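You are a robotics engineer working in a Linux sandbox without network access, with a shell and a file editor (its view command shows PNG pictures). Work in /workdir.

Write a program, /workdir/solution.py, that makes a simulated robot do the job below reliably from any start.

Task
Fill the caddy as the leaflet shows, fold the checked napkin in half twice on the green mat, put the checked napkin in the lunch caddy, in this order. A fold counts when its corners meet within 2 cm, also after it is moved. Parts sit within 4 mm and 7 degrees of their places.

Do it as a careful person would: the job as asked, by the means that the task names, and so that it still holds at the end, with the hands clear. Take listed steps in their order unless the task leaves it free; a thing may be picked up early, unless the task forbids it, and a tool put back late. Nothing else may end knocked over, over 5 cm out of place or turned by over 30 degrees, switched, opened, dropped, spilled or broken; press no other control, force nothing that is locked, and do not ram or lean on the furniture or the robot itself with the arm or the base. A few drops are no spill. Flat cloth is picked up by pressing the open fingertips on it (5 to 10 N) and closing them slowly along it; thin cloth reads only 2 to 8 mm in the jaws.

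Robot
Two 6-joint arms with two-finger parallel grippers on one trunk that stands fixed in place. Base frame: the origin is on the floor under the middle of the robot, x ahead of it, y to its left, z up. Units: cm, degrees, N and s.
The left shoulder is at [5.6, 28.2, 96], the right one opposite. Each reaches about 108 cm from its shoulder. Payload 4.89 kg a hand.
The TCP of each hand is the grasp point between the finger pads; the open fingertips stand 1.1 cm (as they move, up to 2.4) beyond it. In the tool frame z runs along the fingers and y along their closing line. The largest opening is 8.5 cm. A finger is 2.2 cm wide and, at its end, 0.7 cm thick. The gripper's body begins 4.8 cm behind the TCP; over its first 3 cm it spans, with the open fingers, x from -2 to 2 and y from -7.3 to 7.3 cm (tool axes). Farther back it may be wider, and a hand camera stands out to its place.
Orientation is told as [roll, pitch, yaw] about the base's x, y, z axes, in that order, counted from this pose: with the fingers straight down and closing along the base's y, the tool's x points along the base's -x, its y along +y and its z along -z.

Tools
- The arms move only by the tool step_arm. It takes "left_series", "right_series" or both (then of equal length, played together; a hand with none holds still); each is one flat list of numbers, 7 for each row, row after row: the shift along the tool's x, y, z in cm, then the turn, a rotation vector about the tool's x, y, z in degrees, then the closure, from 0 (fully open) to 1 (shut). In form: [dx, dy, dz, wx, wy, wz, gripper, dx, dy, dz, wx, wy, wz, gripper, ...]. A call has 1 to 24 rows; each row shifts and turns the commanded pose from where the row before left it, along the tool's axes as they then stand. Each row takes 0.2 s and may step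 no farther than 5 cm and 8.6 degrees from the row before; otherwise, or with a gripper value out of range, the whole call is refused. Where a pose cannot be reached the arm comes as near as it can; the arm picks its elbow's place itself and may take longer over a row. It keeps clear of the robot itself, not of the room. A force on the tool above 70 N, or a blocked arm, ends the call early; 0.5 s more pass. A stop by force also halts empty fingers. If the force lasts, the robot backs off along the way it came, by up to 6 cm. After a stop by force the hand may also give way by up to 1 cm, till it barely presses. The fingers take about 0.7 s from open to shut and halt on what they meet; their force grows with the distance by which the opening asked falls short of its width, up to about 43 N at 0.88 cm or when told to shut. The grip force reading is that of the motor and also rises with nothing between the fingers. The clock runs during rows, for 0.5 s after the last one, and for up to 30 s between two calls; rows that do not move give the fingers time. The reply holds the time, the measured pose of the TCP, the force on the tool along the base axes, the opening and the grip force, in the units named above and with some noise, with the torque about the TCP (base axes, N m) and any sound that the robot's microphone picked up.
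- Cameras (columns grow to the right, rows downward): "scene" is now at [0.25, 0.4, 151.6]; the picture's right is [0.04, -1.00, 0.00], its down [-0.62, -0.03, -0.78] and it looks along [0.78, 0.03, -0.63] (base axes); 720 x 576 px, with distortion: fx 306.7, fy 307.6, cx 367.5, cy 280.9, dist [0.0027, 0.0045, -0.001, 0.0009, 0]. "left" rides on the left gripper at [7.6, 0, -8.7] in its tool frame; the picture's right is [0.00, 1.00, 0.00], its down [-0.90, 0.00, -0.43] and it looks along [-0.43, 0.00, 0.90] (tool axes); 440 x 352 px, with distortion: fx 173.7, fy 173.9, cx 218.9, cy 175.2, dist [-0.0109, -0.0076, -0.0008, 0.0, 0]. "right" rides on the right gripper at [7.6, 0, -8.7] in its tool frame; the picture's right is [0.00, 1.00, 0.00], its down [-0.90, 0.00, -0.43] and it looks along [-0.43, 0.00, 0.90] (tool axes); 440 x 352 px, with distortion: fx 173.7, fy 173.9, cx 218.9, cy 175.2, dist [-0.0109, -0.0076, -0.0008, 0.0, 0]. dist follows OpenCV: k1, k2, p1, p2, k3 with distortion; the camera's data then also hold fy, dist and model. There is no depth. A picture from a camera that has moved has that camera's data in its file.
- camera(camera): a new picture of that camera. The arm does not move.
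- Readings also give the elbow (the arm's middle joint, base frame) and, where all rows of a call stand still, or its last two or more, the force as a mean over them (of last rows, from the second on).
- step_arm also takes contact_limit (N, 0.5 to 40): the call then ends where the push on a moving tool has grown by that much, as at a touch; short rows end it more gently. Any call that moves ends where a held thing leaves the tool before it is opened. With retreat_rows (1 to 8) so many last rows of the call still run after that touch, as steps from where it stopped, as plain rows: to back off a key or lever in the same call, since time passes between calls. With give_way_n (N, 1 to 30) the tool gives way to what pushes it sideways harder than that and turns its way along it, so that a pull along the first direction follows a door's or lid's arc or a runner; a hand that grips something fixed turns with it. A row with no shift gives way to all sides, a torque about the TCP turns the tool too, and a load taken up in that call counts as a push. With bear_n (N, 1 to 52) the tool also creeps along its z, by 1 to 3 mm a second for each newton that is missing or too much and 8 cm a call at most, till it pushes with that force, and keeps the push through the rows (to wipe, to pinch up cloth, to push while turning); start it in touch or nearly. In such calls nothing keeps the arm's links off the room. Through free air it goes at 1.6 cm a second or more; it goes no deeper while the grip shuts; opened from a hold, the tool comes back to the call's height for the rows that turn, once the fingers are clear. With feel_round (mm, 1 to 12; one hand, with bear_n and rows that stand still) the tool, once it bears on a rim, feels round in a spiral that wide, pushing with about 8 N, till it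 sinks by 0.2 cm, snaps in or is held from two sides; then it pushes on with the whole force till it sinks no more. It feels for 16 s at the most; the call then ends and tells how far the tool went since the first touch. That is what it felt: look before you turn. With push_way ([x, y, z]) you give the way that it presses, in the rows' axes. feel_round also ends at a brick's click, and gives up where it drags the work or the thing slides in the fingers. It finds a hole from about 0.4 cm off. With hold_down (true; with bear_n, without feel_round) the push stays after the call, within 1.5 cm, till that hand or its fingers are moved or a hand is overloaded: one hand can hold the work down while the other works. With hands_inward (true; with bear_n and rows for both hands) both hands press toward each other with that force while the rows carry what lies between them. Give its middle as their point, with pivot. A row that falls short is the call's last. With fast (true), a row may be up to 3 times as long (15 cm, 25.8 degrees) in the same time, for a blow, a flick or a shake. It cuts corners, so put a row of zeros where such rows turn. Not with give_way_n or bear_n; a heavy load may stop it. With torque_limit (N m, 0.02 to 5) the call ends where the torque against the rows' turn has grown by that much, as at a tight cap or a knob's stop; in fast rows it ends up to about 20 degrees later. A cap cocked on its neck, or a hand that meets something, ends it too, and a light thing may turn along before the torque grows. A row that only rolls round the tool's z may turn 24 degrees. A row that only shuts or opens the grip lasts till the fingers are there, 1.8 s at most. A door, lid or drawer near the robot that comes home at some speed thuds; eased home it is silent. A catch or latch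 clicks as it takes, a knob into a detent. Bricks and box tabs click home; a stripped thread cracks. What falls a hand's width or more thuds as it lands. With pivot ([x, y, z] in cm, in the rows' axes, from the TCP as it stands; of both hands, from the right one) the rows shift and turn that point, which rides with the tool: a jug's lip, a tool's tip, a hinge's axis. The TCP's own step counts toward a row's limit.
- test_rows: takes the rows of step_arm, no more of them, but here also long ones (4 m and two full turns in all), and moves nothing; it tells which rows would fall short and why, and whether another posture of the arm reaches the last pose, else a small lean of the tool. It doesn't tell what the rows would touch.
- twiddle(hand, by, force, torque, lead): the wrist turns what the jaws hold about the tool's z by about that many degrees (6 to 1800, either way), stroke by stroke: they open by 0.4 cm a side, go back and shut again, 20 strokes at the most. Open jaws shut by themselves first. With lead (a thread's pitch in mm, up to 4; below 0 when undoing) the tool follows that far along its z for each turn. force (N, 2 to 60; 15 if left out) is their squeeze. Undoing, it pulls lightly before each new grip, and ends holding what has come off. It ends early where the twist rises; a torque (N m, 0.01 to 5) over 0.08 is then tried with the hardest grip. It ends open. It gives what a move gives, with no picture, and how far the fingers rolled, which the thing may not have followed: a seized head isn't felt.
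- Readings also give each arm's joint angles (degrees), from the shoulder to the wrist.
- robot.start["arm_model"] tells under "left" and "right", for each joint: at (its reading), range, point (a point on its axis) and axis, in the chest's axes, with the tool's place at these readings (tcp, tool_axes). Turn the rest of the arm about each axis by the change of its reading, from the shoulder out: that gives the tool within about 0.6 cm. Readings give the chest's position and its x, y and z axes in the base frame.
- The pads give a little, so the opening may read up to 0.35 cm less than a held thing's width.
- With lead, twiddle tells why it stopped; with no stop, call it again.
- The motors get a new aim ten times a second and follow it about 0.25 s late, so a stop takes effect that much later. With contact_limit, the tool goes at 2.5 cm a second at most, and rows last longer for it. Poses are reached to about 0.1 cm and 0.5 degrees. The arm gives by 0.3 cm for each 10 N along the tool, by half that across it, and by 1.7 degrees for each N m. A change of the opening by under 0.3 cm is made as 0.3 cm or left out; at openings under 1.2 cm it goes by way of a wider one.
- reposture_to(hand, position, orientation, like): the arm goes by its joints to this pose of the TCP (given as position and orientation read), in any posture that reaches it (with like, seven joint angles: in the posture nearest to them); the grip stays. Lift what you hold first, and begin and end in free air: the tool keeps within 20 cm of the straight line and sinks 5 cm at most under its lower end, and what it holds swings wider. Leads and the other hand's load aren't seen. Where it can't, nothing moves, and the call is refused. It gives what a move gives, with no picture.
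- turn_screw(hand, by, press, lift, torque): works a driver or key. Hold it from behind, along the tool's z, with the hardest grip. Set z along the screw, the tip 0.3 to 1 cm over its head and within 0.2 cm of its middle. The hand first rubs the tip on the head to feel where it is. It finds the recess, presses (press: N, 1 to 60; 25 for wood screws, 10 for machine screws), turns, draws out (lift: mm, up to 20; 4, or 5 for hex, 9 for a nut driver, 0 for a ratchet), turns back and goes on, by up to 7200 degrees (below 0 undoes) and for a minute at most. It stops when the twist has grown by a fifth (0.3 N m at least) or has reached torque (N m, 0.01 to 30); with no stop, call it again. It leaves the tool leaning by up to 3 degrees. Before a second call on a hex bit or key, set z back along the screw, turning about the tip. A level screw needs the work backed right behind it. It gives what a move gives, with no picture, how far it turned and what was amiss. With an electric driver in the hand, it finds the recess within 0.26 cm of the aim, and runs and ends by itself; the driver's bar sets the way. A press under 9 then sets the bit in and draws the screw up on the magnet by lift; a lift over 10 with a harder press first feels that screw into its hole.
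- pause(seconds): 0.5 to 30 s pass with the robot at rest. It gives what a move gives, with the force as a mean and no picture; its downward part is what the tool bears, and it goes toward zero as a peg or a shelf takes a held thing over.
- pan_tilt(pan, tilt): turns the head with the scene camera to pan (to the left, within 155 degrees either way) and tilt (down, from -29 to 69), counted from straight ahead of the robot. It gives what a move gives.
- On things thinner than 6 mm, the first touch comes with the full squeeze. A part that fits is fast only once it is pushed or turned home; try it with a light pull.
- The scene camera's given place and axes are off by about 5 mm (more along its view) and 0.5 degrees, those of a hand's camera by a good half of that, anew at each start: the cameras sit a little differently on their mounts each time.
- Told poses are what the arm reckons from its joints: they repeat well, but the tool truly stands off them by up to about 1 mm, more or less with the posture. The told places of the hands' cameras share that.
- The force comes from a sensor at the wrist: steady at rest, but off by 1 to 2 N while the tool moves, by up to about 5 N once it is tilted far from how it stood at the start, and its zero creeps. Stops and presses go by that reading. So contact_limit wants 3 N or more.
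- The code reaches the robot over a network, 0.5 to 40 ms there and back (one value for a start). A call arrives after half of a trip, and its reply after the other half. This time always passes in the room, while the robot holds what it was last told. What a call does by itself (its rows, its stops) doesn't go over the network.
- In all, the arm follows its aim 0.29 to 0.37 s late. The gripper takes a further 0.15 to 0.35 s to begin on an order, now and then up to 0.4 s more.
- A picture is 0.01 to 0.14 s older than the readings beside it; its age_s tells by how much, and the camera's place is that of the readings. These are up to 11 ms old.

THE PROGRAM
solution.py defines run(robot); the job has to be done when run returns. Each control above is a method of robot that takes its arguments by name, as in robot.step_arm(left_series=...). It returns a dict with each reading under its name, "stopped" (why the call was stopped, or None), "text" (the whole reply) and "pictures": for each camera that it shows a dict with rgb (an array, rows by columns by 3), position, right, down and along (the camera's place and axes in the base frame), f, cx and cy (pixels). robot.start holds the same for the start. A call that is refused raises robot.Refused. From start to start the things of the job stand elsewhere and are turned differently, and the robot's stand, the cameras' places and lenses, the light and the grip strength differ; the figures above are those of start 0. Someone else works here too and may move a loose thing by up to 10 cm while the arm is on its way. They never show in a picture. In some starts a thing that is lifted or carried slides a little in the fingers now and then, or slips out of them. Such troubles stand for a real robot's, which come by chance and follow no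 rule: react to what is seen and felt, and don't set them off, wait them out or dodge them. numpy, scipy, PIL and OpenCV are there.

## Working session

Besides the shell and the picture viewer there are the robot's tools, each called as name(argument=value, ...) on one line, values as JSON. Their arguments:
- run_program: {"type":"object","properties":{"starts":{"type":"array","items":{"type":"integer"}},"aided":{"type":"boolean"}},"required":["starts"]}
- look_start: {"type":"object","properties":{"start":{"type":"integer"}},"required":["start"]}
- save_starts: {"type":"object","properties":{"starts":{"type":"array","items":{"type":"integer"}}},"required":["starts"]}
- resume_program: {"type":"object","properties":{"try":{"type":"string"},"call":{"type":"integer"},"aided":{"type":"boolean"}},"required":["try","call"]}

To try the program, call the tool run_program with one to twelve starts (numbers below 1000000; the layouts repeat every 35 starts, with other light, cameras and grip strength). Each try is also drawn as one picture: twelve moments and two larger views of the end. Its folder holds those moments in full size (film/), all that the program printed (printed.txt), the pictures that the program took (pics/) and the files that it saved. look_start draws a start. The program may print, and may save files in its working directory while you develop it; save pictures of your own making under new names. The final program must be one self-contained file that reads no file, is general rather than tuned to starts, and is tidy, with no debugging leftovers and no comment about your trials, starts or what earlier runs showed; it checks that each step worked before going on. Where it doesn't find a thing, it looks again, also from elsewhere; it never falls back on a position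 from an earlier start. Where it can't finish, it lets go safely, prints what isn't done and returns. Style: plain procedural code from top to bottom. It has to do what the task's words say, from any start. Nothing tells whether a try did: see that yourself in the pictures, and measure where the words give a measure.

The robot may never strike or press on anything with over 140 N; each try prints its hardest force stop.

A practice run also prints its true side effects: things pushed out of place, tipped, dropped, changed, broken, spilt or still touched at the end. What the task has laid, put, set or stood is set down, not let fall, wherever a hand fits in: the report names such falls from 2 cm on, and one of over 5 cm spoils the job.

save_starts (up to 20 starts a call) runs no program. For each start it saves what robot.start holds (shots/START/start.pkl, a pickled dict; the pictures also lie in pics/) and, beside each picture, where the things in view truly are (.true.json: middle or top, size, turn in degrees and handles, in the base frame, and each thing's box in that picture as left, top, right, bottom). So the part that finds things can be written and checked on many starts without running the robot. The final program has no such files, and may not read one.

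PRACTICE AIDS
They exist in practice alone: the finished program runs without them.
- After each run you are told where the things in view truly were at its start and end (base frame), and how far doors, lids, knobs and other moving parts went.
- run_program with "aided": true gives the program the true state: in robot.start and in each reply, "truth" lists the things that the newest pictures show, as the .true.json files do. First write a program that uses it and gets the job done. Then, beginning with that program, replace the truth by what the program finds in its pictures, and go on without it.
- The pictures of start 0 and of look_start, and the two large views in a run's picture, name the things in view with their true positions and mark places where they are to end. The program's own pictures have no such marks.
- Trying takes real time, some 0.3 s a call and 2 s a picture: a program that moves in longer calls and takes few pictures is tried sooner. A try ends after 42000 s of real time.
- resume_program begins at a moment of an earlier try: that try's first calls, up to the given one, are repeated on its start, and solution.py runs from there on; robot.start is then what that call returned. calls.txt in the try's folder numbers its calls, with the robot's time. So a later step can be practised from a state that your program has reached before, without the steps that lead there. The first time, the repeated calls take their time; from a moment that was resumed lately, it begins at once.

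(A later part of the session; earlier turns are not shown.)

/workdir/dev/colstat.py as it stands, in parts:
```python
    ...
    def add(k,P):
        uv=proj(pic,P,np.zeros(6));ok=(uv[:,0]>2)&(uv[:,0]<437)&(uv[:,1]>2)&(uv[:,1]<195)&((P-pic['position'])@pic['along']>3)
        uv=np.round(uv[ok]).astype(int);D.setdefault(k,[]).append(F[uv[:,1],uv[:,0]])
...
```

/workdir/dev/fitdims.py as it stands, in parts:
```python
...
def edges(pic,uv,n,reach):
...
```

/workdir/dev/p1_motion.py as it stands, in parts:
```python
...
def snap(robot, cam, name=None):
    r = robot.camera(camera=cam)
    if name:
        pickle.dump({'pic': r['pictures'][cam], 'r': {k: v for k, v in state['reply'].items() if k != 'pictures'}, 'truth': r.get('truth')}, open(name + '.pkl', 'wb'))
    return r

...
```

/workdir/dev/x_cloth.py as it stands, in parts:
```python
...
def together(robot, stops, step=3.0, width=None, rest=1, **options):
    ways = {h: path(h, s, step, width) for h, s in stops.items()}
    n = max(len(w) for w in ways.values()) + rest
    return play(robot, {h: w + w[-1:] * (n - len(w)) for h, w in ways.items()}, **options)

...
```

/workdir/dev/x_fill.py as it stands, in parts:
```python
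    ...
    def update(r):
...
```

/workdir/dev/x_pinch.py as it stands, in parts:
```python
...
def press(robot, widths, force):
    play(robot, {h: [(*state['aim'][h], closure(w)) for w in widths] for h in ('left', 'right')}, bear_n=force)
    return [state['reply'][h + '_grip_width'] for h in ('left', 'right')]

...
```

View /workdir/dev/a.png

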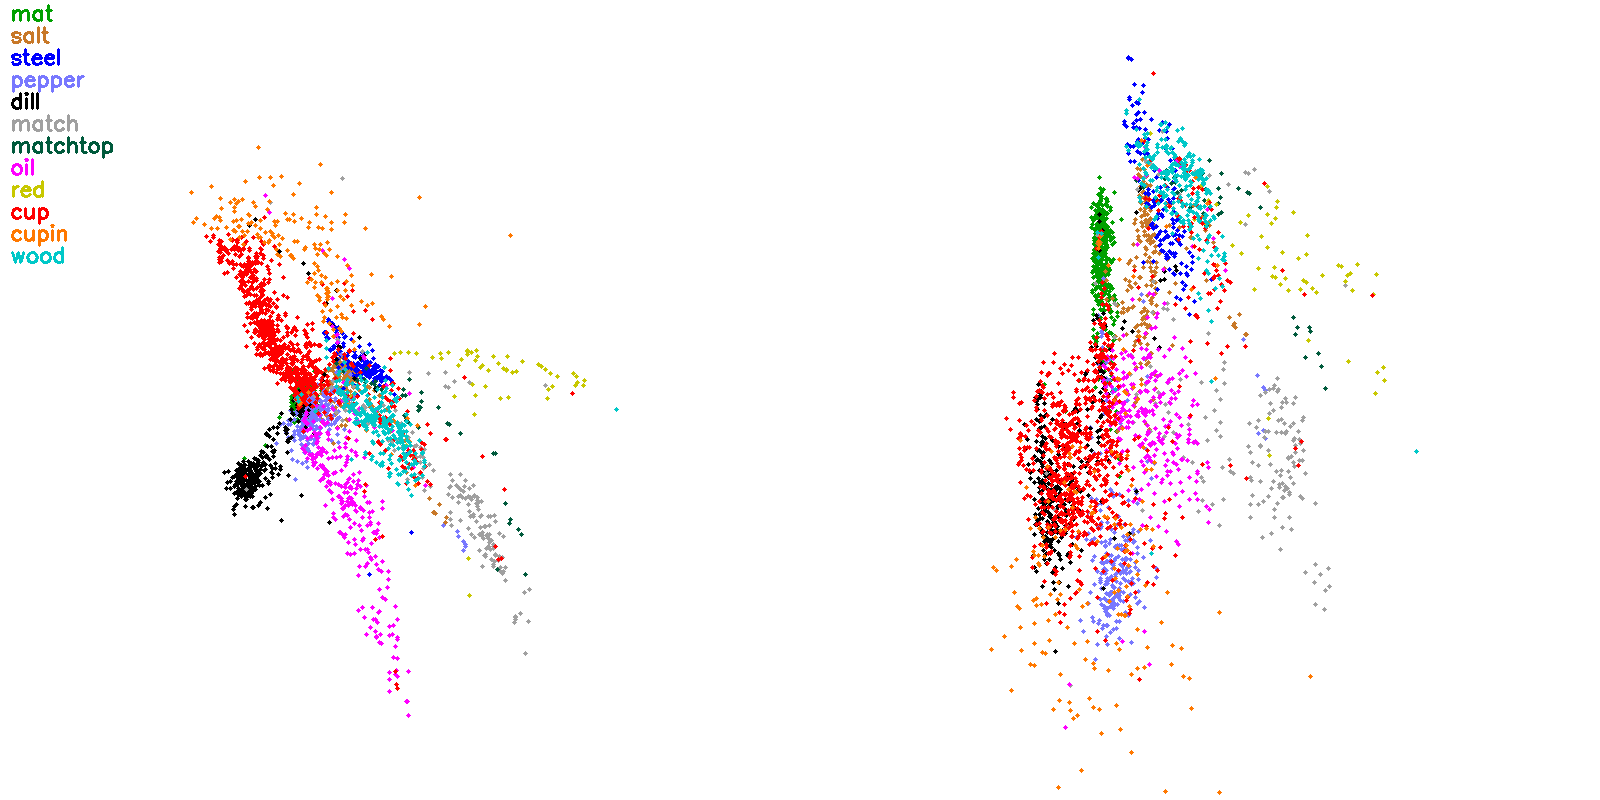

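```bash
cd /workdir; mkdir -p src; cat > src/a_head.py <<'E'
"""Fill the lunch caddy, fold the checked napkin twice and lay it in the caddy's tray.

Lengths are in cm, angles in degrees, places in the robot's base frame unless said otherwise.
"""
import cv2
import numpy as np
from scipy.ndimage import gaussian_filter1d
from scipy.optimize import least_squares
from scipy.spatial.transform import Rotation

UP = np.array([0.0, 0.0, 1.0])
FINGERS_DOWN = np.diag([-1.0, 1.0, -1.0])
HANDS = ('left', 'right')
ARM_BASE = {'left': np.array([6.0, 42.0, 96.0]), 'right': np.array([6.0, -42.0, 96.0])}
WIDE = 8.5

# The caddy in its own frame: origin on the mat under its middle, x toward the end with the holes.
CADDY_HALF = np.array([17.5, 11.3])
RIM, BLOCK_TOP, FLOOR = 4.0, 2.8, 0.6
BLOCK_FRONT = 3.9
HOLES = {'left cup': (14.0, 7.38, 2.82), 'middle cup': (14.0, 0.0, 2.82), 'oil': (14.0, -7.38, 2.12),
         'salt': (7.92, 8.08, 1.68), 'pepper': (7.92, 2.69, 1.68), 'dill': (7.92, -2.69, 1.68),
         'matches': (7.92, -8.08, 1.68)}

# The leaflet's steps: what goes into which hole, and how high its foot then stands.
LEAFLET = [('cup', 'left cup', FLOOR), ('cup', 'middle cup', FLOOR),
           ('cup', 'left cup', FLOOR + 4.1), ('cup', 'middle cup', FLOOR + 4.1), ('oil', 'oil', FLOOR),
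           ('salt', 'salt', FLOOR), ('pepper', 'pepper', FLOOR), ('dill', 'dill', FLOOR),
           ('matches', 'matches', FLOOR)]

# Parts are round. rings: (height, radius, seen all round) of their edges; sides: (from, to, radius);
# patches: (height, radius, colour); hold: height of the grasp point over the foot.
SHAKER = dict(radius=1.56, height=6.7, hold=5.6, sides=[(0.5, 5.2, 1.56), (5.7, 6.2, 1.5)],
              rings=[(0.05, 1.53, False), (5.55, 1.55, False), (6.5, 1.45, True)])
PARTS = {
    'cup': dict(radius=2.68, height=5.0, hold=4.9, sides=[(1.2, 4.4, 2.68)],
                rings=[(4.72, 2.7, False), (5.0, 2.33, True), (4.95, 2.68, True)],
                patches=[(1.8, 2.68, 'blue'), (3.0, 2.68, 'blue'), (4.1, 2.68, 'blue'), (5.0, 1.2, 'blue')]),
    'oil': dict(radius=2.0, height=9.7, hold=6.6, sides=[(0.6, 6.3, 2.0), (8.8, 9.5, 0.95)],
                rings=[(0.05, 1.97, False), (8.6, 0.95, False), (9.7, 0.92, True)],
                patches=[(1.2, 2.0, 'yellow'), (2.6, 2.0, 'yellow'), (7.1, 1.7, 'yellow'), (9.7, 0.3, 'red')]),
    'matches': dict(radius=1.6, height=7.6, hold=6.6, sides=[(0.5, 5.8, 1.56), (6.3, 7.3, 1.65)],
                    rings=[(0.05, 1.53, False), (7.55, 1.62, True)],
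                    patches=[(1.0, 1.56, 'orange'), (2.0, 1.56, 'orange'), (3.1, 1.56, 'orange'),
                             (6.7, 1.65, 'orange')]),
    **{kind: dict(SHAKER, patches=[(0.9, 1.56, colour), (1.8, 1.56, colour), (2.7, 1.56, colour), (6.6, 0.7, 'grey')])
       for kind, colour in (('salt', 'grey'), ('pepper', 'black'), ('dill', 'green'))}}

# Colours, each a stretch between two shades: log of red/green, blue/green and brightness, against the mat's.
COLOURS = {'mat': ((0, 0, -0.8), (0, 0, 0.3)), 'blue': ((-0.05, 0.17, -0.8), (-0.1, 0.85, -1.6)),
           'black': ((0.07, -0.05, -1.2), (0.07, -0.05, -2.2)), 'green': ((-0.13, -0.17, -0.9), (-0.3, -0.45, -1.2)),
           'grey': ((0.15, 0.09, -0.5), (0.25, 0.2, 0.7)), 'yellow': ((0.1, -0.25, -0.8), (0.45, -1.3, -0.5)),
           'orange': ((0.68, -0.3, -0.8), (1.05, -0.8, -0.6)), 'red': ((0.6, 0.17, 0.1), (1.3, 0.05, -0.5)),
           'wood': ((0.25, -0.04, 0.45), (0.55, -0.35, 0.0))}

state = {}
E
cat > src/b_motion.py <<'E'


# ---------------------------------------------------------------- moving the arms

def unit(vector):
    return np.asarray(vector, float) / np.linalg.norm(vector)


def turned(axis, angle):
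    return Rotation.from_rotvec(np.asarray(axis, float) * angle, degrees=True).as_matrix()


def bearing(vector):
    return float(np.degrees(np.arctan2(vector[1], vector[0])))


def hand_axes(tilt=0.0, heading=0.0):
    """Tool axes with the fingers leaning by tilt toward heading and closing across that heading."""
    return Rotation.from_euler('yz', [-tilt, heading], degrees=True).as_matrix() @ FINGERS_DOWN


def reading(hand, name):
    return state['reply'][f'{hand}_{name}']


def measured(hand):
    axes = Rotation.from_euler('xyz', reading(hand, 'orientation'), degrees=True).as_matrix() @ FINGERS_DOWN
    return np.array(reading(hand, 'position'), float), axes


def tip_depth(width):
    """How far the fingertips stand beyond the grasp point at this opening."""
    return np.sqrt(5.75 ** 2 - (width / 2 - 0.57) ** 2) - 3.3


def spare_reach(hand, position, axes):
    """The length of arm that a pose leaves unused."""
    wrist = position - 24.2 * axes[:, 2] - ARM_BASE[hand]
    offset = 13.4 if hand == 'right' else -13.4
    swing = np.arctan2(wrist[1], wrist[0]) - np.arcsin(offset / max(np.hypot(*wrist[:2]), 14))
    normal = np.array([-np.sin(swing), np.cos(swing), 0])
    return 81.7 - np.linalg.norm(wrist - offset * normal - 10 * unit(np.cross(axes[:, 2], normal)))


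def within_reach(hand, position, axes):
    """The pose, drawn back toward the arm's base as far as is needed to reach it."""
    position = np.array(position, float)
    inward = unit((ARM_BASE[hand] - position) * [1, 1, 0])
    while spare_reach(hand, position, axes) < 1.0:
        position = position + 0.5 * inward
    return position, axes


def hand_balls(width):
    """Balls (x, y, z, radius in the tool frame) that cover the gripper and, last, its wrist and camera."""
    h, tip = width / 2, tip_depth(width)
    half = [(x, h + r, tip - back, r) for x in (-0.8, 0, 0.8)
            for back, r in ((0.3, 0.37), (1.0, 0.42), (1.8, 0.5), (2.6, 0.58), (3.4, 0.68))]
    half += [(x, h + 0.8, tip - 4.5, 0.7) for x in (-1.3, 0, 1.3)]
    half += [(x, h + 1.7, tip - 4.4, 0.7) for x in (-0.6, 0.6)]
    half += [(x, y, z, 0.75) for x in (-0.6, 0.6) for y, z in np.linspace((h + 2.5, tip - 5.1), (6.2, -7.8), 5)]
    half += [(x, y, z, 0.7) for x in (-1.3, 1.3) for y, z in np.linspace((h + 0.8, tip - 4.5), (1.3, -7.7), 5)]
    body = [(0, 0, -7, 2.2), (0, 0, -10, 4.1), (0, 0, -14, 4.2), (0, 0, -19, 4.6), (8.2, 0, -10, 2.4), (5, 0, -11, 1.3)]
    return np.array(half + [(x, -y, z, r) for x, y, z, r in half] + body)


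def clearance(position, axes, width, posts):
    """The least gap between the hand and upright cylinders (x, y, radius, top)."""
    balls = hand_balls(width)
    centres = position + balls[:, :3] @ axes.T
    posts = np.array(posts, float).reshape(-1, 4)
    beside = np.linalg.norm(centres[:, None, :2] - posts[:, :2], axis=2) - posts[:, 2]
    above = centres[:, None, 2] - posts[:, 3]
    gap = np.hypot(np.maximum(beside, 0), np.maximum(above, 0)) + np.minimum(np.maximum(beside, above), 0)
    return (gap - balls[:, 3:]).min(initial=99.0)


def play(robot, ways, **options):
    """Run ways (hand: list of position, axes, opening) together; returns why they were stopped, or None."""
    count = len(next(iter(ways.values())))
    for first in range(0, count, 24):
        series = {}
        for hand, way in ways.items():
            (position, axes), rows = state['aim'][hand], []
            for new_position, new_axes, width in way[first:first + 24]:
                rows += [*axes.T @ (new_position - position),
                         *Rotation.from_matrix(axes.T @ new_axes).as_rotvec(degrees=True), 1 - width / WIDE]
                position, axes = new_position, new_axes
            series[f'{hand}_series'] = [float(number) for number in rows]
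            state['aim'][hand], state['width'][hand] = (position, axes), width
        state['reply'] = robot.step_arm(**series, **options)
        stopped = state['reply']['stopped']
        for hand in ways:
            strayed = np.linalg.norm(measured(hand)[0] - state['aim'][hand][0]) > 0.4 and first + 24 >= count
            if strayed and not stopped and 'bear_n' not in options: log('STRAYED', hand, measured(hand)[0] - state['aim'][hand][0], [l for l in state['reply']['text'].split('\n') if ': [' not in l])  #DBG
            if stopped or strayed or 'bear_n' in options:
                state['aim'][hand] = measured(hand)
        if stopped:
            if 'as much as was asked' not in stopped: log('STOP', stopped)  #DBG
            return stopped
    return None


def move(robot, routes, step=3.5, width=None, rest=2, **options):
    """Take each hand (hand: list of position, axes) through its poses, all hands reaching theirs together."""
    ways = {hand: [] for hand in routes}
    last = {hand: state['aim'][hand] for hand in routes}
    for leg in range(len(next(iter(routes.values())))):
        changes = {}
        for hand, route in routes.items():
            position, axes = route[leg]
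            turn = Rotation.from_matrix(last[hand][1].T @ axes).as_rotvec(degrees=True)
            changes[hand] = (np.asarray(position, float) - last[hand][0], turn)
        rows = max(max(np.linalg.norm(shift) / step, np.linalg.norm(turn) / 7.5) for shift, turn in changes.values())
        for hand, (shift, turn) in changes.items():
            position, axes = last[hand]
            opening = state['width'][hand] if width is None else width
            ways[hand] += [(position + shift * share, axes @ turned(turn, share), opening)
                           for share in np.linspace(0, 1, int(rows) + 2)[1:]]
            last[hand] = ways[hand][-1][:2]
    return play(robot, {hand: way + way[-1:] * rest for hand, way in ways.items()}, **options)


def shift(robot, hands, offset, **options):
    """Move the hands by an offset without turning them."""
    return move(robot, {hand: [(state['aim'][hand][0] + offset, state['aim'][hand][1])] for hand in hands}, **options)


def set_jaws(robot, hands, widths, **options):
    return play(robot, {hand: [(*state['aim'][hand], width) for width in widths] for hand in hands}, **options)


def travel(robot, hand, position, axes, height, width=None):
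    """Go to a pose by way of a height that clears everything on the table."""
    here, here_axes = state['aim'][hand]
    route = [(position, axes)]
    if position[2] < height - 0.5:
        route.insert(0, within_reach(hand, [*position[:2], height], axes))
    if here[2] < height - 0.5:
        route.insert(0, within_reach(hand, [*here[:2], height], here_axes))
    return move(robot, {hand: route}, step=4.0, width=width)
E
cat > src/c_vision.py <<'E'


# ---------------------------------------------------------------- pictures

def eye_of(pic, mount=None):
    """The camera's true place and axes: the told ones, with the right camera's mount error taken out."""
    if mount is None:
        mount = state['mount'] if pic['name'] == 'right' else np.zeros(6)
    axes = np.array([pic['right'], pic['down'], pic['along']]).T
    return pic['position'] + axes @ mount[:3], axes @ turned(mount[3:], 1)


def project(pic, points, mount=None):
    """Pixels (column, row) of points; those behind the camera land outside the picture."""
    eye, axes = eye_of(pic, mount)
    seen = (np.asarray(points, float) - eye) @ axes
    x, y = np.moveaxis(np.clip(seen[..., :2] / np.maximum(seen[..., 2:], 1e-3), -1.8, 1.8), -1, 0)
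    k1, k2, p1, p2, k3 = pic['dist']
    r = np.minimum(x * x + y * y, 3.0)
    grow = 1 + k1 * r + k2 * r ** 2 + k3 * r ** 3
    return np.stack([pic['cx'] + pic['f'] * (x * grow + 2 * p1 * x * y + p2 * (r + 2 * x * x)),
                     pic['cy'] + pic['fy'] * (y * grow + p1 * (r + 2 * y * y) + 2 * p2 * x * y)], -1)


def pick(image, pixels):
    """The image's values at the nearest pixels, its border's for those outside."""
    return image[np.clip(np.rint(pixels[..., 1]), 0, image.shape[0] - 1).astype(int),
                 np.clip(np.rint(pixels[..., 0]), 0, image.shape[1] - 1).astype(int)]


def colour_shares(rgb):
    """For each colour, how surely each pixel has it; the mat's own colour sets the white balance."""
    rgb = cv2.GaussianBlur(rgb, (0, 0), 0.6)
    red, green, blue = np.moveaxis(rgb, -1, 0)
    greenish = (green > 1.03 * red) & (green > 1.1 * blue) & (green > 50)
    if greenish.mean() > 0.01:
        state['mat colour'] = np.median(rgb[greenish], axis=0)
    logs = np.log((rgb + 6) / (state['mat colour'] + 6))
    spread = np.array([0.08, 0.1, 0.3], np.float32)
    shade = np.stack([logs[..., 0] - logs[..., 1], logs[..., 2] - logs[..., 1], logs.mean(-1)], -1) / spread
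    misses = []
    for ends in COLOURS.values():
        first, second = np.array(ends, np.float32) / spread
        along = np.clip((shade - first) @ (second - first) / np.sum((second - first) ** 2), 0, 1)
        misses.append(np.linalg.norm(shade - first - along[..., None] * (second - first), axis=-1))
    weights = np.exp(-2.5 * (misses - np.min(misses, axis=0)))
    return dict(zip(COLOURS, weights / weights.sum(0)))


def take(robot, camera='right'):
    """A new picture, with its colours and a mask of the pixels that the hand leaves free."""
    pic = dict(robot.camera(camera=camera)['pictures'][camera], name=camera)
    pic['rgb'] = pic['rgb'].astype(np.float32)
    pic['colours'] = colour_shares(pic['rgb'])
    free = np.zeros(pic['rgb'].shape[:2], np.uint8)
    free[3:-3, 3:-3] = 1
    if camera != 'scene':
        position, axes = measured(camera)
        balls = hand_balls(reading(camera, 'grip_width'))[:-5]
        centres = position + balls[:, :3] @ axes.T
        depths = (centres - pic['position']) @ pic['along']
        for pixel, radius in zip(project(pic, centres), balls[:, 3] * pic['f'] / depths):
            cv2.circle(free, tuple(int(v) for v in pixel), int(1.25 * radius + 1), 0, -1)
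    pic['free'] = free
    return pic


def ring(foot, axis, height, radius, angles, toward=(1, 0.01, 0.01)):
    """Points round an axis; angles (radians) count from the side that faces the direction toward."""
    front = toward - axis * np.sum(toward * axis, axis=-1, keepdims=True)
    front = (front / np.linalg.norm(front, axis=-1, keepdims=True))[..., None, :]
    angles = np.asarray(angles, float)[:, None]
    side = np.cross(axis, front)
    return (foot + axis * height)[..., None, :] + radius * (np.cos(angles) * front + np.sin(angles) * side)


def free_of(pic, bodies):
    """The picture's mask of free pixels without those that these parts (kind, foot, axis) cover."""
    free = pic['free'].copy()
    for kind, foot, axis in bodies:
        part = PARTS[kind]
        ends = [ring(foot, axis, height, part['radius'] + 0.2, np.arange(12) * np.pi / 6)
                for height in (0, part['height'])]
        cv2.fillConvexPoly(free, cv2.convexHull(project(pic, np.concatenate(ends)).astype(np.int32)), 0)
    return free


def edge_strengths(pic, pixels, normals, reach):
    """How sharply the colour changes along each normal, in quarter pixels out to reach on both sides."""
    offsets = np.arange(-reach - 2, reach + 2.1, 0.25)
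    spots = (pixels[:, None] + normals[:, None] * offsets[:, None]).astype(np.float32)
    values = cv2.remap(pic['rgb'], spots[..., 0], spots[..., 1], cv2.INTER_CUBIC)
    return np.linalg.norm(gaussian_filter1d(values, 2.5, axis=1, order=1), axis=2)[:, 8:-8]


def edge_pixels(pic, free, shape, values):
    """Where a shape's edges should show: pixels, normals and whether each is in free view."""
    pixels, ahead = shape(values, pic)
    along = (ahead - pixels) / np.maximum(np.linalg.norm(ahead - pixels, axis=1, keepdims=True), 1e-9)
    return pixels, along[:, ::-1] * [1, -1], pick(free, pixels) > 0


def search_edges(views, shape, values, spans, count=13):
    """The values, within spans of the given ones, that lay a shape's edges best on those in the views."""
    trials = np.stack(np.meshgrid(*[np.linspace(-span, span, count) for span in spans]), -1).reshape(-1, len(spans))
    score = np.zeros(len(trials))
    for pic, free in views:
        pixels, normals, seen = edge_pixels(pic, free, shape, values)
        slopes = [((shape(values + nudge, pic)[0] - pixels) * normals).sum(1) / 0.01
                  for nudge in 0.01 * np.eye(len(values))]
        offsets = (trials @ slopes)[:, seen]
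        if seen.any():
            reach = int(min(np.abs(offsets).max(), 40)) + 1
            strength = edge_strengths(pic, pixels[seen], normals[seen], reach)
            strength = cv2.GaussianBlur(strength / (strength + 2.5), (13, 1), 2)
            columns = np.clip(np.rint(4 * (offsets + reach)), 0, 8 * reach).astype(int)
            score += strength[np.arange(seen.sum()), columns].sum(1)
    return values + trials[score.argmax()]


def fit_edges(views, shape, values, spreads, reaches=(2.5, 1.5, 1.5)):
    """Fit a shape's values to the edges in views (picture, mask); also gives the share of its edges found."""
    start = values = np.array(values, float)
    for reach in reaches:
        targets, expected = [], 0
        for pic, free in views:
            pixels, normals, seen = edge_pixels(pic, free, shape, values)
            strength = edge_strengths(pic, pixels, normals, reach)
            best = np.clip(strength.argmax(1), 1, strength.shape[1] - 2)
            before, peak, after = (strength[np.arange(len(best)), best + k] for k in (-1, 0, 1))
            fine = np.clip(0.5 * (before - after) / np.minimum(before - 2 * peak + after, -1e-6), -1, 1)
            found = seen & (peak >= before) & (peak >= after) & (peak > 1.0)
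            targets.append((pic, pixels + normals * ((best + fine) / 4 - reach)[:, None], normals, found))
            expected += seen.sum()

        def misses(trial):
            return np.concatenate([((shape(trial, pic)[0] - spots) * normals).sum(1)[found]
                                   for pic, spots, normals, found in targets] + [0.3 * (trial - start) / spreads])

        fit = least_squares(misses, values, loss='cauchy', f_scale=0.4, max_nfev=12)
        values = fit.x
    return values, np.sum(np.abs(fit.fun[:-len(values)]) < 0.7) / max(expected, 20)


def table_grid(low, high, pitch, height=0.0):
    """Points on a level grid between two corners, so high over the mat."""
    x, y = np.meshgrid(np.arange(low[0], high[0], pitch), np.arange(low[1], high[1], pitch), indexing='ij')
    return np.stack([x, y, np.full(x.shape, state['table'] + height)], -1)


# ---------------------------------------------------------------- the caddy

def on_caddy(points, pose=None):
    """Base frame places of points given in the caddy's frame; a pose is x, y, turn and the mat's height."""
    x, y, turn, table = (*state['caddy'], state['table']) if pose is None else pose
    return np.asarray(points, float) @ turned(UP, turn).T + [x, y, table]


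def caddy_edges():
    """Points on the caddy's top edges, and points a little farther along those edges."""
    length, width = CADDY_HALF
    lines = [((length, -width, BLOCK_TOP), (length, width, BLOCK_TOP)),
             ((BLOCK_FRONT, -width + 1, BLOCK_TOP), (BLOCK_FRONT, width - 1, BLOCK_TOP))]
    lines += [((BLOCK_FRONT, y, BLOCK_TOP), (length, y, BLOCK_TOP)) for y in (-width, width)]
    both = []
    for ahead in (0, 0.003):
        shares = np.linspace(0.05, 0.95, 16)[:, None] + ahead
        points = [np.add(first, shares * np.subtract(second, first)) for first, second in lines]
        points += [ring(np.array([x, y, 0]), UP, BLOCK_TOP, radius, np.arange(28) * np.pi / 14 + ahead)
                   for x, y, radius in HOLES.values()]
        both.append(np.concatenate(points))
    return np.array(both)


CADDY_EDGES = caddy_edges()


def caddy_shape(values, pic):
    return project(pic, on_caddy(CADDY_EDGES, (*values, state['table'])))


def spot_caddy(pic):
    """A rough pose of the caddy: a wooden rectangle of its size with the mat all round it."""
    grid = table_grid((45, -65), (125, 65), 0.5, BLOCK_TOP)
    pixels = project(pic, grid)
    colours = {name: pick(share * pic['free'], pixels) for name, share in pic['colours'].items()}
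    wooden = colours['wood'] + colours['orange'] + 0.5 * (colours['grey'] + colours['yellow']) - colours['mat']
    offsets = np.stack(np.meshgrid(*[np.arange(-25, 25.1, 0.5)] * 2, indexing='ij'), -1)
    best = (0.0, None)
    for turn in range(-30, 31, 3):
        beyond = (np.abs(offsets @ turned(UP, turn)[:2, :2]) - CADDY_HALF).max(-1)
        inside, outside = (beyond < 0) & (beyond > -4), (beyond > 0) & (beyond < 4)
        score = cv2.filter2D(wooden.astype(np.float32), -1, inside / inside.sum() - outside / outside.sum(),
                             borderType=cv2.BORDER_CONSTANT)
        if score.max() > best[0]:
            best = (score.max(), np.array([*grid.reshape(-1, 3)[score.argmax(), :2], turn]))
    log('spot_caddy', best)  #DBG
    return best[1] if best[0] > 0.7 else None


def calibrate(pics):
    """From several views of the caddy, learn the right camera's mount error and the mat's height."""
    def shape(values, pic):
        return project(pic, on_caddy(CADDY_EDGES, values[:4]), values[4:])

    start = [*state['caddy'], state['table'], *state['mount']]
    values, share = fit_edges([(pic, pic['free']) for pic in pics], shape, start,
                              [2, 2, 5, 2, 0.3, 0.3, 0.3, 0.4, 0.4, 0.4], reaches=(6, 4, 3, 2, 1.5, 1.5))
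    log('calibrate', values, share)  #DBG
    if share > 0.6:
        state.update(caddy=values[:3], table=values[3], mount=values[4:])
    return share > 0.6


def track_caddy(pic, bodies, spans=(0.6, 0.6, 1.5)):
    """Bring the caddy's pose up to date from one picture; False if it isn't near where it was."""
    views = [(pic, free_of(pic, bodies))]
    start = search_edges(views, caddy_shape, state['caddy'], spans)
    values, share = fit_edges(views, caddy_shape, start, [0.3, 0.3, 0.5])
    log('track', values, share)  #DBG
    if share > 0.5:
        state['caddy'] = values
    return share > 0.5


# ---------------------------------------------------------------- the parts

def part_edges(pic, kind, foot, axis):
    """Pixels on the edges that a part shows to the camera, and pixels a little farther along them."""
    part, toward = PARTS[kind], eye_of(pic)[0] - foot
    flank = np.arccos(min(part['radius'] / np.linalg.norm(np.cross(toward, axis)), 0.9))
    both = []
    for ahead in (0, 0.01):
        points = [ring(foot, axis, height, radius, (2.98 if whole else 0.85 * flank)
                       * np.linspace(-1, 1, 20 if whole else 10) + ahead, toward)
                  for height, radius, whole in part['rings']]
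        points += [ring(foot, axis, height + ahead, radius, [-flank, flank], toward)
                   for low, high, radius in part['sides'] for height in np.arange(low, high, 0.4)]
        both.append(np.concatenate(points))
    return project(pic, np.array(both))


def colour_score(views, kind, feet, axis):
    """How well the colours in the views agree with a part of this kind at each of the feet, up to 1."""
    part = PARTS[kind]
    total, weight = 0.0, 0.0
    for pic, free in views:
        toward = eye_of(pic)[0] - feet
        slant = np.linalg.norm(np.cross(toward, axis), axis=-1) - part['radius']
        trust = np.clip(2.5 * slant / np.linalg.norm(toward, axis=-1), 0, 1) * 20 / np.linalg.norm(toward, axis=-1)
        height, radius, body = part['patches'][1]
        probes = [(*patch, (-0.7, 0, 0.7), 1 / 12) for patch in part['patches']]
        probes += [(height, radius + 0.7, body, (-1.6, 1.6), -0.2), (-0.9, radius, body, (-0.4, 0.4), -0.1)]
        for height, radius, colour, angles, worth in probes:
            pixels = project(pic, ring(feet, axis, height, radius, angles, toward))
            seen = pick(free, pixels) * trust[..., None]
            total = total + worth * (seen * pick(pic['colours'][colour], pixels)).sum(-1)
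            weight = weight + max(worth, 0) * seen.sum(-1)
    return total / np.maximum(weight, 0.4)


def fit_standing(views, kind, foot, span=0.8):
    """Refine where an upright part stands; also gives the share of its edges found."""
    def shape(values, pic):
        return part_edges(pic, kind, np.array([*values, foot[2]]), UP)

    values, share = fit_edges(views, shape, search_edges(views, shape, foot[:2], (span, span)), [1, 1])
    return np.array([*values, foot[2]]), share
E
cat > dev/harness.py <<'E'
"""Load the sources with a fake robot that replays saved pictures."""
import pickle,glob,numpy as np,sys,time,cv2
np.set_printoptions(precision=2,suppress=True,linewidth=170)
VERB=[False]
def log(*a):
    if VERB[0]: print(*a)
for f in sorted(glob.glob('/workdir/src/[a-z]_*.py')): exec(compile(open(f).read(),f,'exec'))
class Fake:
    def __init__(s,d): s.d=d
    def camera(s,camera): return {'pictures':{camera:s.d['pic']}}
def load(f,cam='right'):
    d=pickle.load(open(f,'rb')); state['reply']=d['r']; p=take(Fake(d),d.get('cam',cam))
    tr=d.get('truth'); p['truth']=(tr['things'] if isinstance(tr,dict) else tr) or []; p['r']=d['r']; p['d']=d
    return p
def reset(): state.update(mount=np.zeros(6),table=74.0,caddy=None); state['mat colour']=np.array([120,140,100.],np.float32)
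KIND={'enamel cup':'cup','oil bottle':'oil','salt shaker':'salt','pepper shaker':'pepper','dill shaker':'dill','match safe':'matches'}
PAL={'mat':(60,140,60),'blue':(0,0,255),'black':(0,0,0),'green':(0,255,0),'grey':(200,200,200),'yellow':(255,255,0),'orange':(255,128,0),'red':(255,0,0),'wood':(160,120,70)}
def labels(p): return sum(p['colours'][k][...,None]*np.array(PAL[k]) for k in PAL)
def save(ims,cols,out='/workdir/dev/a.png',flip=True):
    ims=[np.clip(i,0,255).astype(np.uint8)[::-1,::-1] if flip else np.clip(i,0,255).astype(np.uint8) for i in ims]
    while len(ims)%cols: ims.append(ims[0]*0)
    cv2.imwrite(out,np.vstack([np.hstack(ims[i:i+cols]) for i in range(0,len(ims),cols)])[...,::-1])
E
cat > dev/t1.py <<'E'
exec(open('/workdir/dev/harness.py').read())
reset(); ims=[]
for s,n in ((4,'v0'),(1,'v5'),(11,'v7'),(18,'pre1_0'),(4,'top6'),(1,'at5_0')):
    t=time.time(); p=load(f'runs/013_start{s}/{n}.pkl'); print(time.time()-t)
    ims+=[p['rgb']*(0.5+0.5*p['free'][...,None])+[90,0,0]*(1-p['free'][...,None]),labels(p)]
save(ims,4)
E
python dev/t1.py
```

```text
0.12238717079162598
0.1048886775970459
0.10125517845153809
0.10086655616760254
0.09798288345336914
0.10058808326721191
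```

View /workdir/dev/a.png

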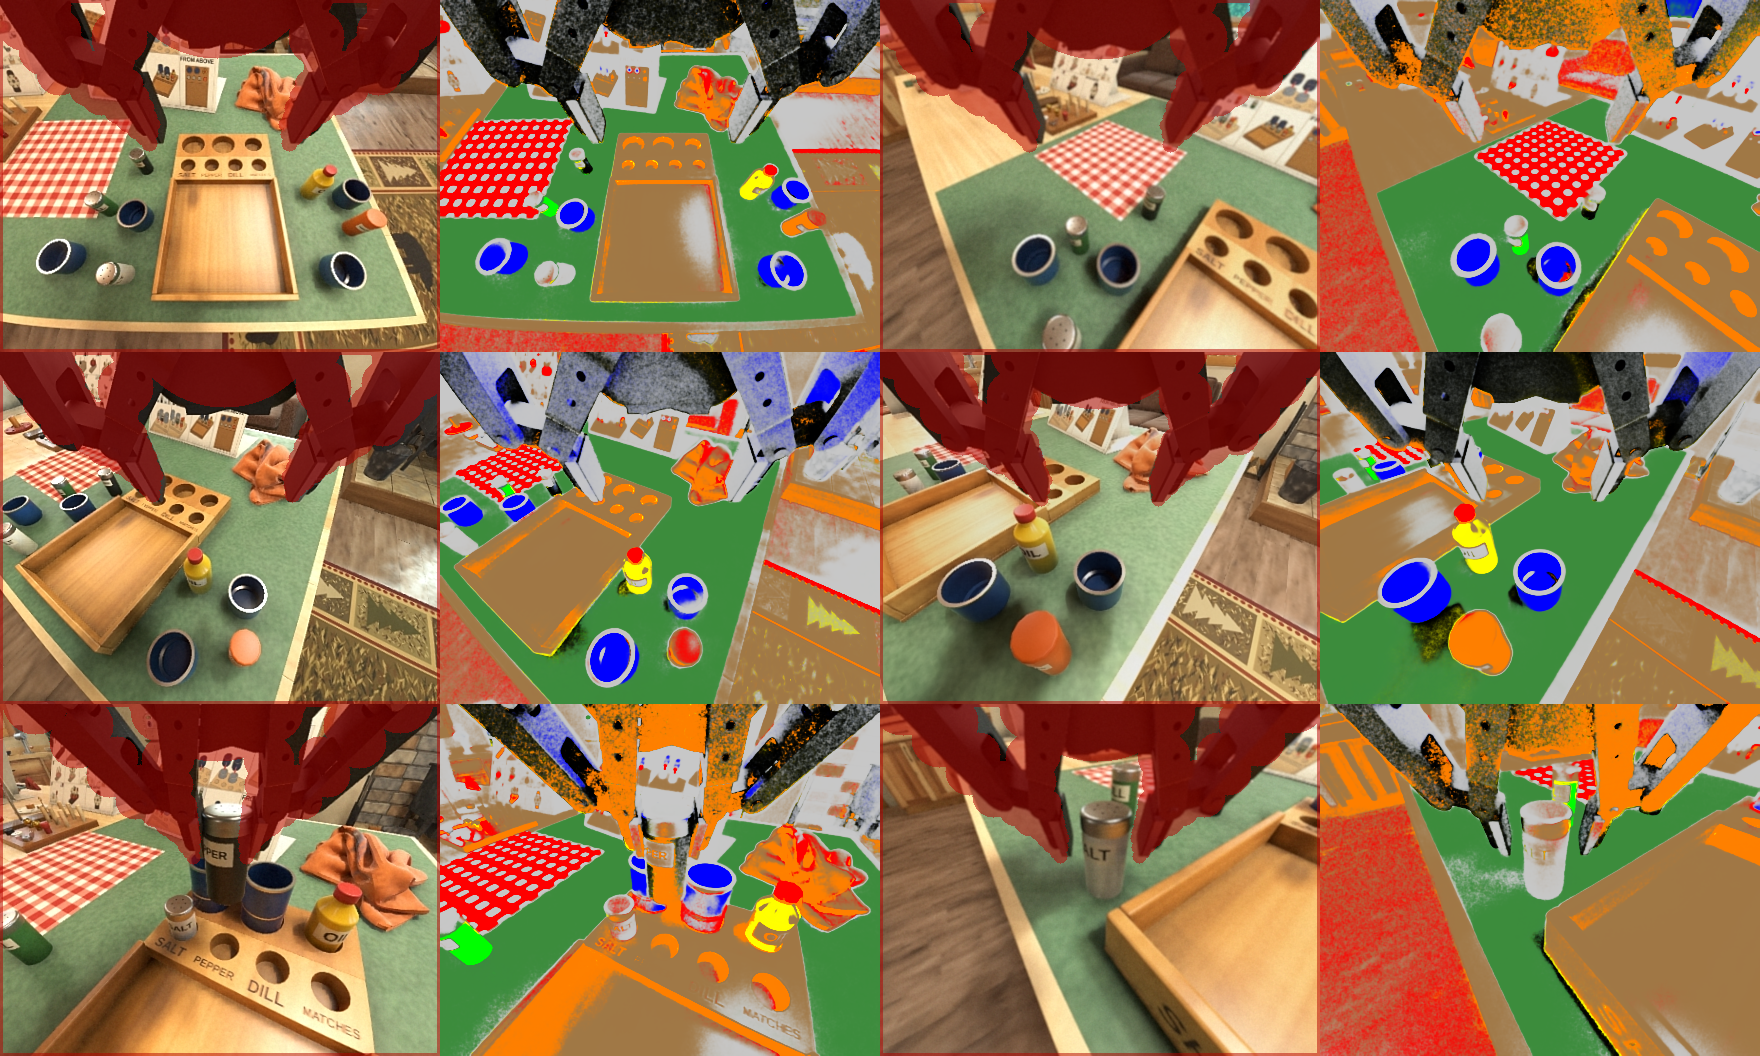

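```bash
cd /workdir; cat > dev/t2.py <<'E'
exec(open('/workdir/dev/harness.py').read())
import json
reset(); errs=[]
for s in range(35):
    st=pickle.load(open(f'shots/{s}/start.pkl','rb')); state['reply']=st
    p=take(Fake({'pic':st['pictures']['scene']}),'scene')
    tr=json.load(open(glob.glob(f'shots/{s}/pics/*scene*.true.json')[0])); tr=tr['things'] if isinstance(tr,dict) else tr
    c=[t['centre'][:2] for t in tr if t['name']=='lunch caddy' and 'centre' in t][0]
    L=[]; log=lambda *a:L.append(a)
    t=time.time(); e=spot_caddy(p); errs.append([s,*(L[0][1][1]-[*c,0]),L[0][1][0],*state['mat colour']])
print(np.array(errs)); print(time.time()-t)
E
python dev/t2.py
cat > dev/t3.py <<'E'
exec(open('/workdir/dev/harness.py').read())
VERB[0]=True
for s in (4,1,11,18):
    reset(); P=[load(f'runs/013_start{s}/v{i}.pkl') for i in range(5)]
    c=[t['centre'][:2] for t in P[0]['truth'] if t['name']=='lunch caddy' and 'centre' in t][0]
    state['caddy']=spot_caddy(P[0]); track_caddy(P[0],[],(1.2,1.2,3)); t=time.time(); calibrate(P); print(s,c,time.time()-t)
    # residuals per edge
    out=[]
    for p in P:
        px,n,seen=edge_pixels(p,p['free'],caddy_shape,state['caddy']); g=edge_strengths(p,px,n,2.5); off=g.argmax(1)/4-2.5; off[~seen]=np.nan
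        idx=np.cumsum([0]+[16]*4+[28]*7); out.append([np.nanmedian(off[a:b]) if seen[a:b].any() else np.nan for a,b in zip(idx,idx[1:])])
    print(np.array(out))
E
python dev/t3.py
```

```text
spot_caddy (np.float32(1.6153778), array([ 86.5, -13.5,   0. ]))
track [ 85.65 -13.72   0.01] 0.9846153846153847
calibrate [ 85.39 -13.16   0.1   73.91   0.38  -0.38   0.1   -0.15   0.28  -0.03] 0.9544259421560035
4 [85.5, -13.0] 0.4916543960571289
[[ 0.   -0.5   0.    0.25  0.    0.    0.25  0.25  0.25  0.25  0.25]
 [ 0.   -2.   -0.12  0.    0.    0.25  0.    0.    0.    0.    0.  ]
 [ 0.   -2.5   0.     nan  0.    0.    0.     nan  0.   -0.25  0.  ]
 [-0.25 -1.38  0.25 -0.25  0.    0.    0.12  0.    0.    0.    0.  ]
 [ 0.   -2.25   nan -0.25  0.    0.   -0.25  0.    0.    0.     nan]]
spot_caddy (np.float32(1.5510577), array([ 81.5, -13.5,   0. ]))
track [ 81.03 -13.48   0.21] 0.9307692307692308
calibrate [ 80.58 -13.03   0.06  73.99   0.33  -0.32  -0.01   0.05   0.12   0.08] 0.9433304272013949
1 [80.5, -13.0] 0.26112842559814453
[[ 0.   -0.5  -0.25  0.25  0.25  0.25  0.25  0.5   0.5   0.5   0.5 ]
 [-0.12 -1.5   0.    0.12  0.25  0.25  0.25  0.25  0.25  0.25  0.25]
 [-0.25 -2.5  -0.12   nan  0.25  0.25  0.25   nan  0.    0.    0.25]
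 [-0.25 -2.5   0.    0.25  0.25  0.25  0.25  0.25  0.25  0.    0.  ]
 [-0.38 -2.     nan  0.    0.25  0.25  0.25  0.25  0.25  0.25   nan]]
spot_caddy (np.float32(1.6224796), array([ 81. , -23.5,   0. ]))
track [ 80.31 -23.51  -0.01] 0.926923076923077
calibrate [ 80.38 -23.1   -0.02  74.21   0.26   0.16  -0.17  -0.01   0.22   0.02] 0.9436123348017621
11 [80.5, -23.0] 0.30096912384033203
[[ 0.   -0.75  0.    0.    0.    0.    0.    0.12  0.25  0.25  0.25]
 [ 0.   -1.75  0.   -0.25  0.    0.    0.    0.    0.    0.    0.  ]
 [ 0.   -2.5   0.25   nan  0.    0.    0.     nan  0.   -0.12  0.  ]
 [-0.12 -2.25  0.25 -0.25  0.    0.    0.    0.    0.    0.    0.  ]
 [ 0.   -2.5    nan -0.25  0.    0.12 -0.38  0.    0.   -0.25   nan]]
spot_caddy (np.float32(1.5621927), array([81., -3.,  0.]))
track [80.95 -3.13  0.26] 0.8307692307692308
calibrate [80.53 -3.14  0.08 74.27 -0.07 -0.1   0.2   0.05  0.04  0.1 ] 0.9394205443371378
18 [80.5, -3.0] 0.21455144882202148
[[ 0.   -0.75 -0.25  0.    0.    0.    0.25  0.25  0.25  0.25  0.25]
 [ 0.   -1.75  0.    0.    0.    0.    0.    0.    0.    0.    0.  ]
 [-0.25 -2.5   0.25   nan  0.    0.    0.     nan -0.25  0.    0.  ]
 [-0.5  -2.5   0.   -0.25  0.    0.    0.    0.    0.    0.    0.  ]
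 [-0.25 -2.5    nan  0.    0.    0.   -0.25  0.    0.   -0.25   nan]]Traceback (most recent call last):
  File "/workdir/dev/t2.py", line 8, in <module>
    c=[t['centre'][:2] for t in tr if t['name']=='lunch caddy' and 'centre' in t][0]
      ~~~~~~~~~~~~~~~~~~~~~~~~~~~~~~~~~~~~~~~~~~~~~~~~~~~~~~~~~~~~~~~~~~~~~~~~~~~^^^
IndexError: list index out of range
```

```bash
cd /workdir; sed -i "s/c=\[t\['centre'\]\[:2\] for t in tr if t\['name'\]=='lunch caddy' and 'centre' in t\]\[0\]/c=[np.add(t['top'][:2],[6.3,0]) for t in tr if t['name']=='lunch caddy' and 'top' in t][0]/" dev/t2.py; python dev/t2.py 2>&1 | tail -40
cat > dev/t3.py <<'E'
exec(open('/workdir/dev/harness.py').read())
H0=dict(HOLES)
for s in (4,1,11,18):
    HOLES.update(H0); CADDY_HALF=np.array([17.5,11.3]); BLOCK_FRONT=4.4; CADDY_EDGES=caddy_edges()
    reset(); P=[load(f'runs/013_start{s}/v{i}.pkl') for i in range(9)]
    c=[t['centre'][:2] for t in P[0]['truth'] if t['name']=='lunch caddy' and 'centre' in t][0]
    state['caddy']=spot_caddy(P[0]); track_caddy(P[0],[],(1.2,1.2,3)); calibrate(P[:5]); print(state['caddy'],state['table'],c)
    cache={}
    def shape(v,pic):
        global CADDY_HALF,BLOCK_FRONT,BLOCK_TOP
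        k=v[10:].tobytes()
        if k not in cache:
            CADDY_HALF=np.array([17.5+v[10],11.3+v[11]]); BLOCK_FRONT=4.4+v[12]
            for n,(x,y,r) in H0.items(): HOLES[n]=(x,y,r+v[13]) if x>10 else (x+v[14],y,r+v[15])
            cache[k]=caddy_edges()
        return project(pic,on_caddy(cache[k],v[:4]),v[4:10])
    v,sh=fit_edges([(p,p['free']) for p in P[:5]],shape,[*state['caddy'],state['table'],*state['mount'],0,0,0,0,0,0],[2,2,5,2,.3,.3,.3,.4,.4,.4]+[1]*6,(3,2,1.5,1.5))
    print(s,v[:4],v[4:10],np.round(v[10:],3),sh)
E
python dev/t3.py
```

```text
[[  0.     1.5   -1.     0.     1.09 105.55 134.82 102.68]
 [  1.    -0.5   -1.5    0.     1.41 119.35 140.99 100.44]
 [  2.     2.    -0.5    0.     1.04 141.23 177.79 141.46]
 [  3.     2.5    0.5    0.     0.79 127.57 172.9  124.41]
 [  4.     1.     1.5    0.     0.7  117.15 156.31 113.3 ]
 [  5.     0.     1.     3.     0.66 128.05 167.44 123.49]
 [  6.     3.     0.     3.     0.92 116.81 152.58 109.92]
 [  7.    -2.     1.     0.     1.32  95.72 119.22  92.02]
 [  8.     1.     0.5    0.     1.05 141.22 176.51 131.12]
 [  9.    -1.5   -1.     0.     1.25 123.21 149.47 106.57]
 [ 10.    -1.    -1.     0.     1.26 136.37 155.34 115.07]
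 [ 11.    -0.5    1.     0.     1.17 119.52 145.41 101.95]
 [ 12.    -1.5    0.5    0.     1.06 142.57 179.26 140.26]
 [ 13.     1.     1.     0.     0.9  112.39 149.95 119.25]
 [ 14.     3.     1.     0.     0.92 118.59 157.87 117.26]
 [ 15.    -1.5    0.5    0.     1.32 142.81 169.99 133.2 ]
 [ 16.     1.     0.     0.     1.14 141.08 177.74 135.44]
 [ 17.     3.5    1.     0.     1.27 116.17 132.86  92.27]
 [ 18.    -1.     0.5    0.     1.17 154.16 191.46 146.36]
 [ 19.     2.     0.     0.     1.17 119.73 150.44 108.68]
 [ 20.    -1.5    0.5    0.     1.11 125.66 153.54 108.72]
 [ 21.   -18.5   66.5    0.     0.64 114.65 152.25 114.71]
 [ 22.     1.5    1.     0.     0.82 139.56 179.56 132.07]
 [ 23.    -0.5   -0.5    0.     1.3  113.67 136.25  99.83]
 [ 24.     1.    -0.5    0.     1.21 141.56 172.63 123.46]
 [ 25.    -0.5    0.5    0.     1.48 152.26 170.81 127.05]
 [ 26.   -18.    66.5    0.     0.61  99.61 137.66 109.88]
 [ 27.   -18.    66.5    0.     0.68 112.94 153.13 113.85]
 [ 28.     0.5    1.5    0.     0.81 155.39 200.61 153.28]
 [ 29.     3.     1.     0.     1.07 113.9  144.91 110.76]
 [ 30.   -18.5   66.5    0.     0.69 118.1  152.54 108.14]
 [ 31.   -23.5  -36.     0.     0.63  93.02 127.92  91.56]
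 [ 32.    -1.    -0.5    0.     0.98 127.16 156.73 114.69]
 [ 33.    -0.5    0.     0.     1.34  89.33 104.16  70.45]
 [ 34.    -2.     1.     0.     1.4  140.86 158.93 114.79]]
0.06914854049682617
[ 85.38 -13.16   0.1 ] 73.91564505103311 [85.5, -13.0]
4 [ 85.39 -13.16   0.1   73.92] [ 0.38 -0.38  0.09 -0.17  0.28 -0.03] [ 0.01 -0.01 -0.27 -0.01 -0.01  0.  ] 0.9947460595446584
[ 80.58 -13.03   0.06] 74.00873155448771 [80.5, -13.0]
1 [ 80.58 -13.04   0.08  74.04] [ 0.35 -0.3  -0.05  0.01  0.09  0.05] [ 0.05  0.01 -0.29 -0.03 -0.01 -0.02] 0.9886759581881533
[ 80.38 -23.1   -0.02] 74.22983907186024 [80.5, -23.0]
11 [ 80.38 -23.1   -0.    74.25] [ 0.26  0.18 -0.18 -0.01  0.21  0.01] [ 0.01 -0.03 -0.26 -0.01 -0.01  0.  ] 0.9964757709251101
[80.53 -3.14  0.07] 74.28989846374596 [80.5, -3.0]
18 [80.54 -3.14  0.09 74.29] [-0.07 -0.08  0.18  0.05  0.03  0.09] [ 0.03 -0.01 -0.29 -0.01 -0.03  0.  ] 0.9912203687445127
```

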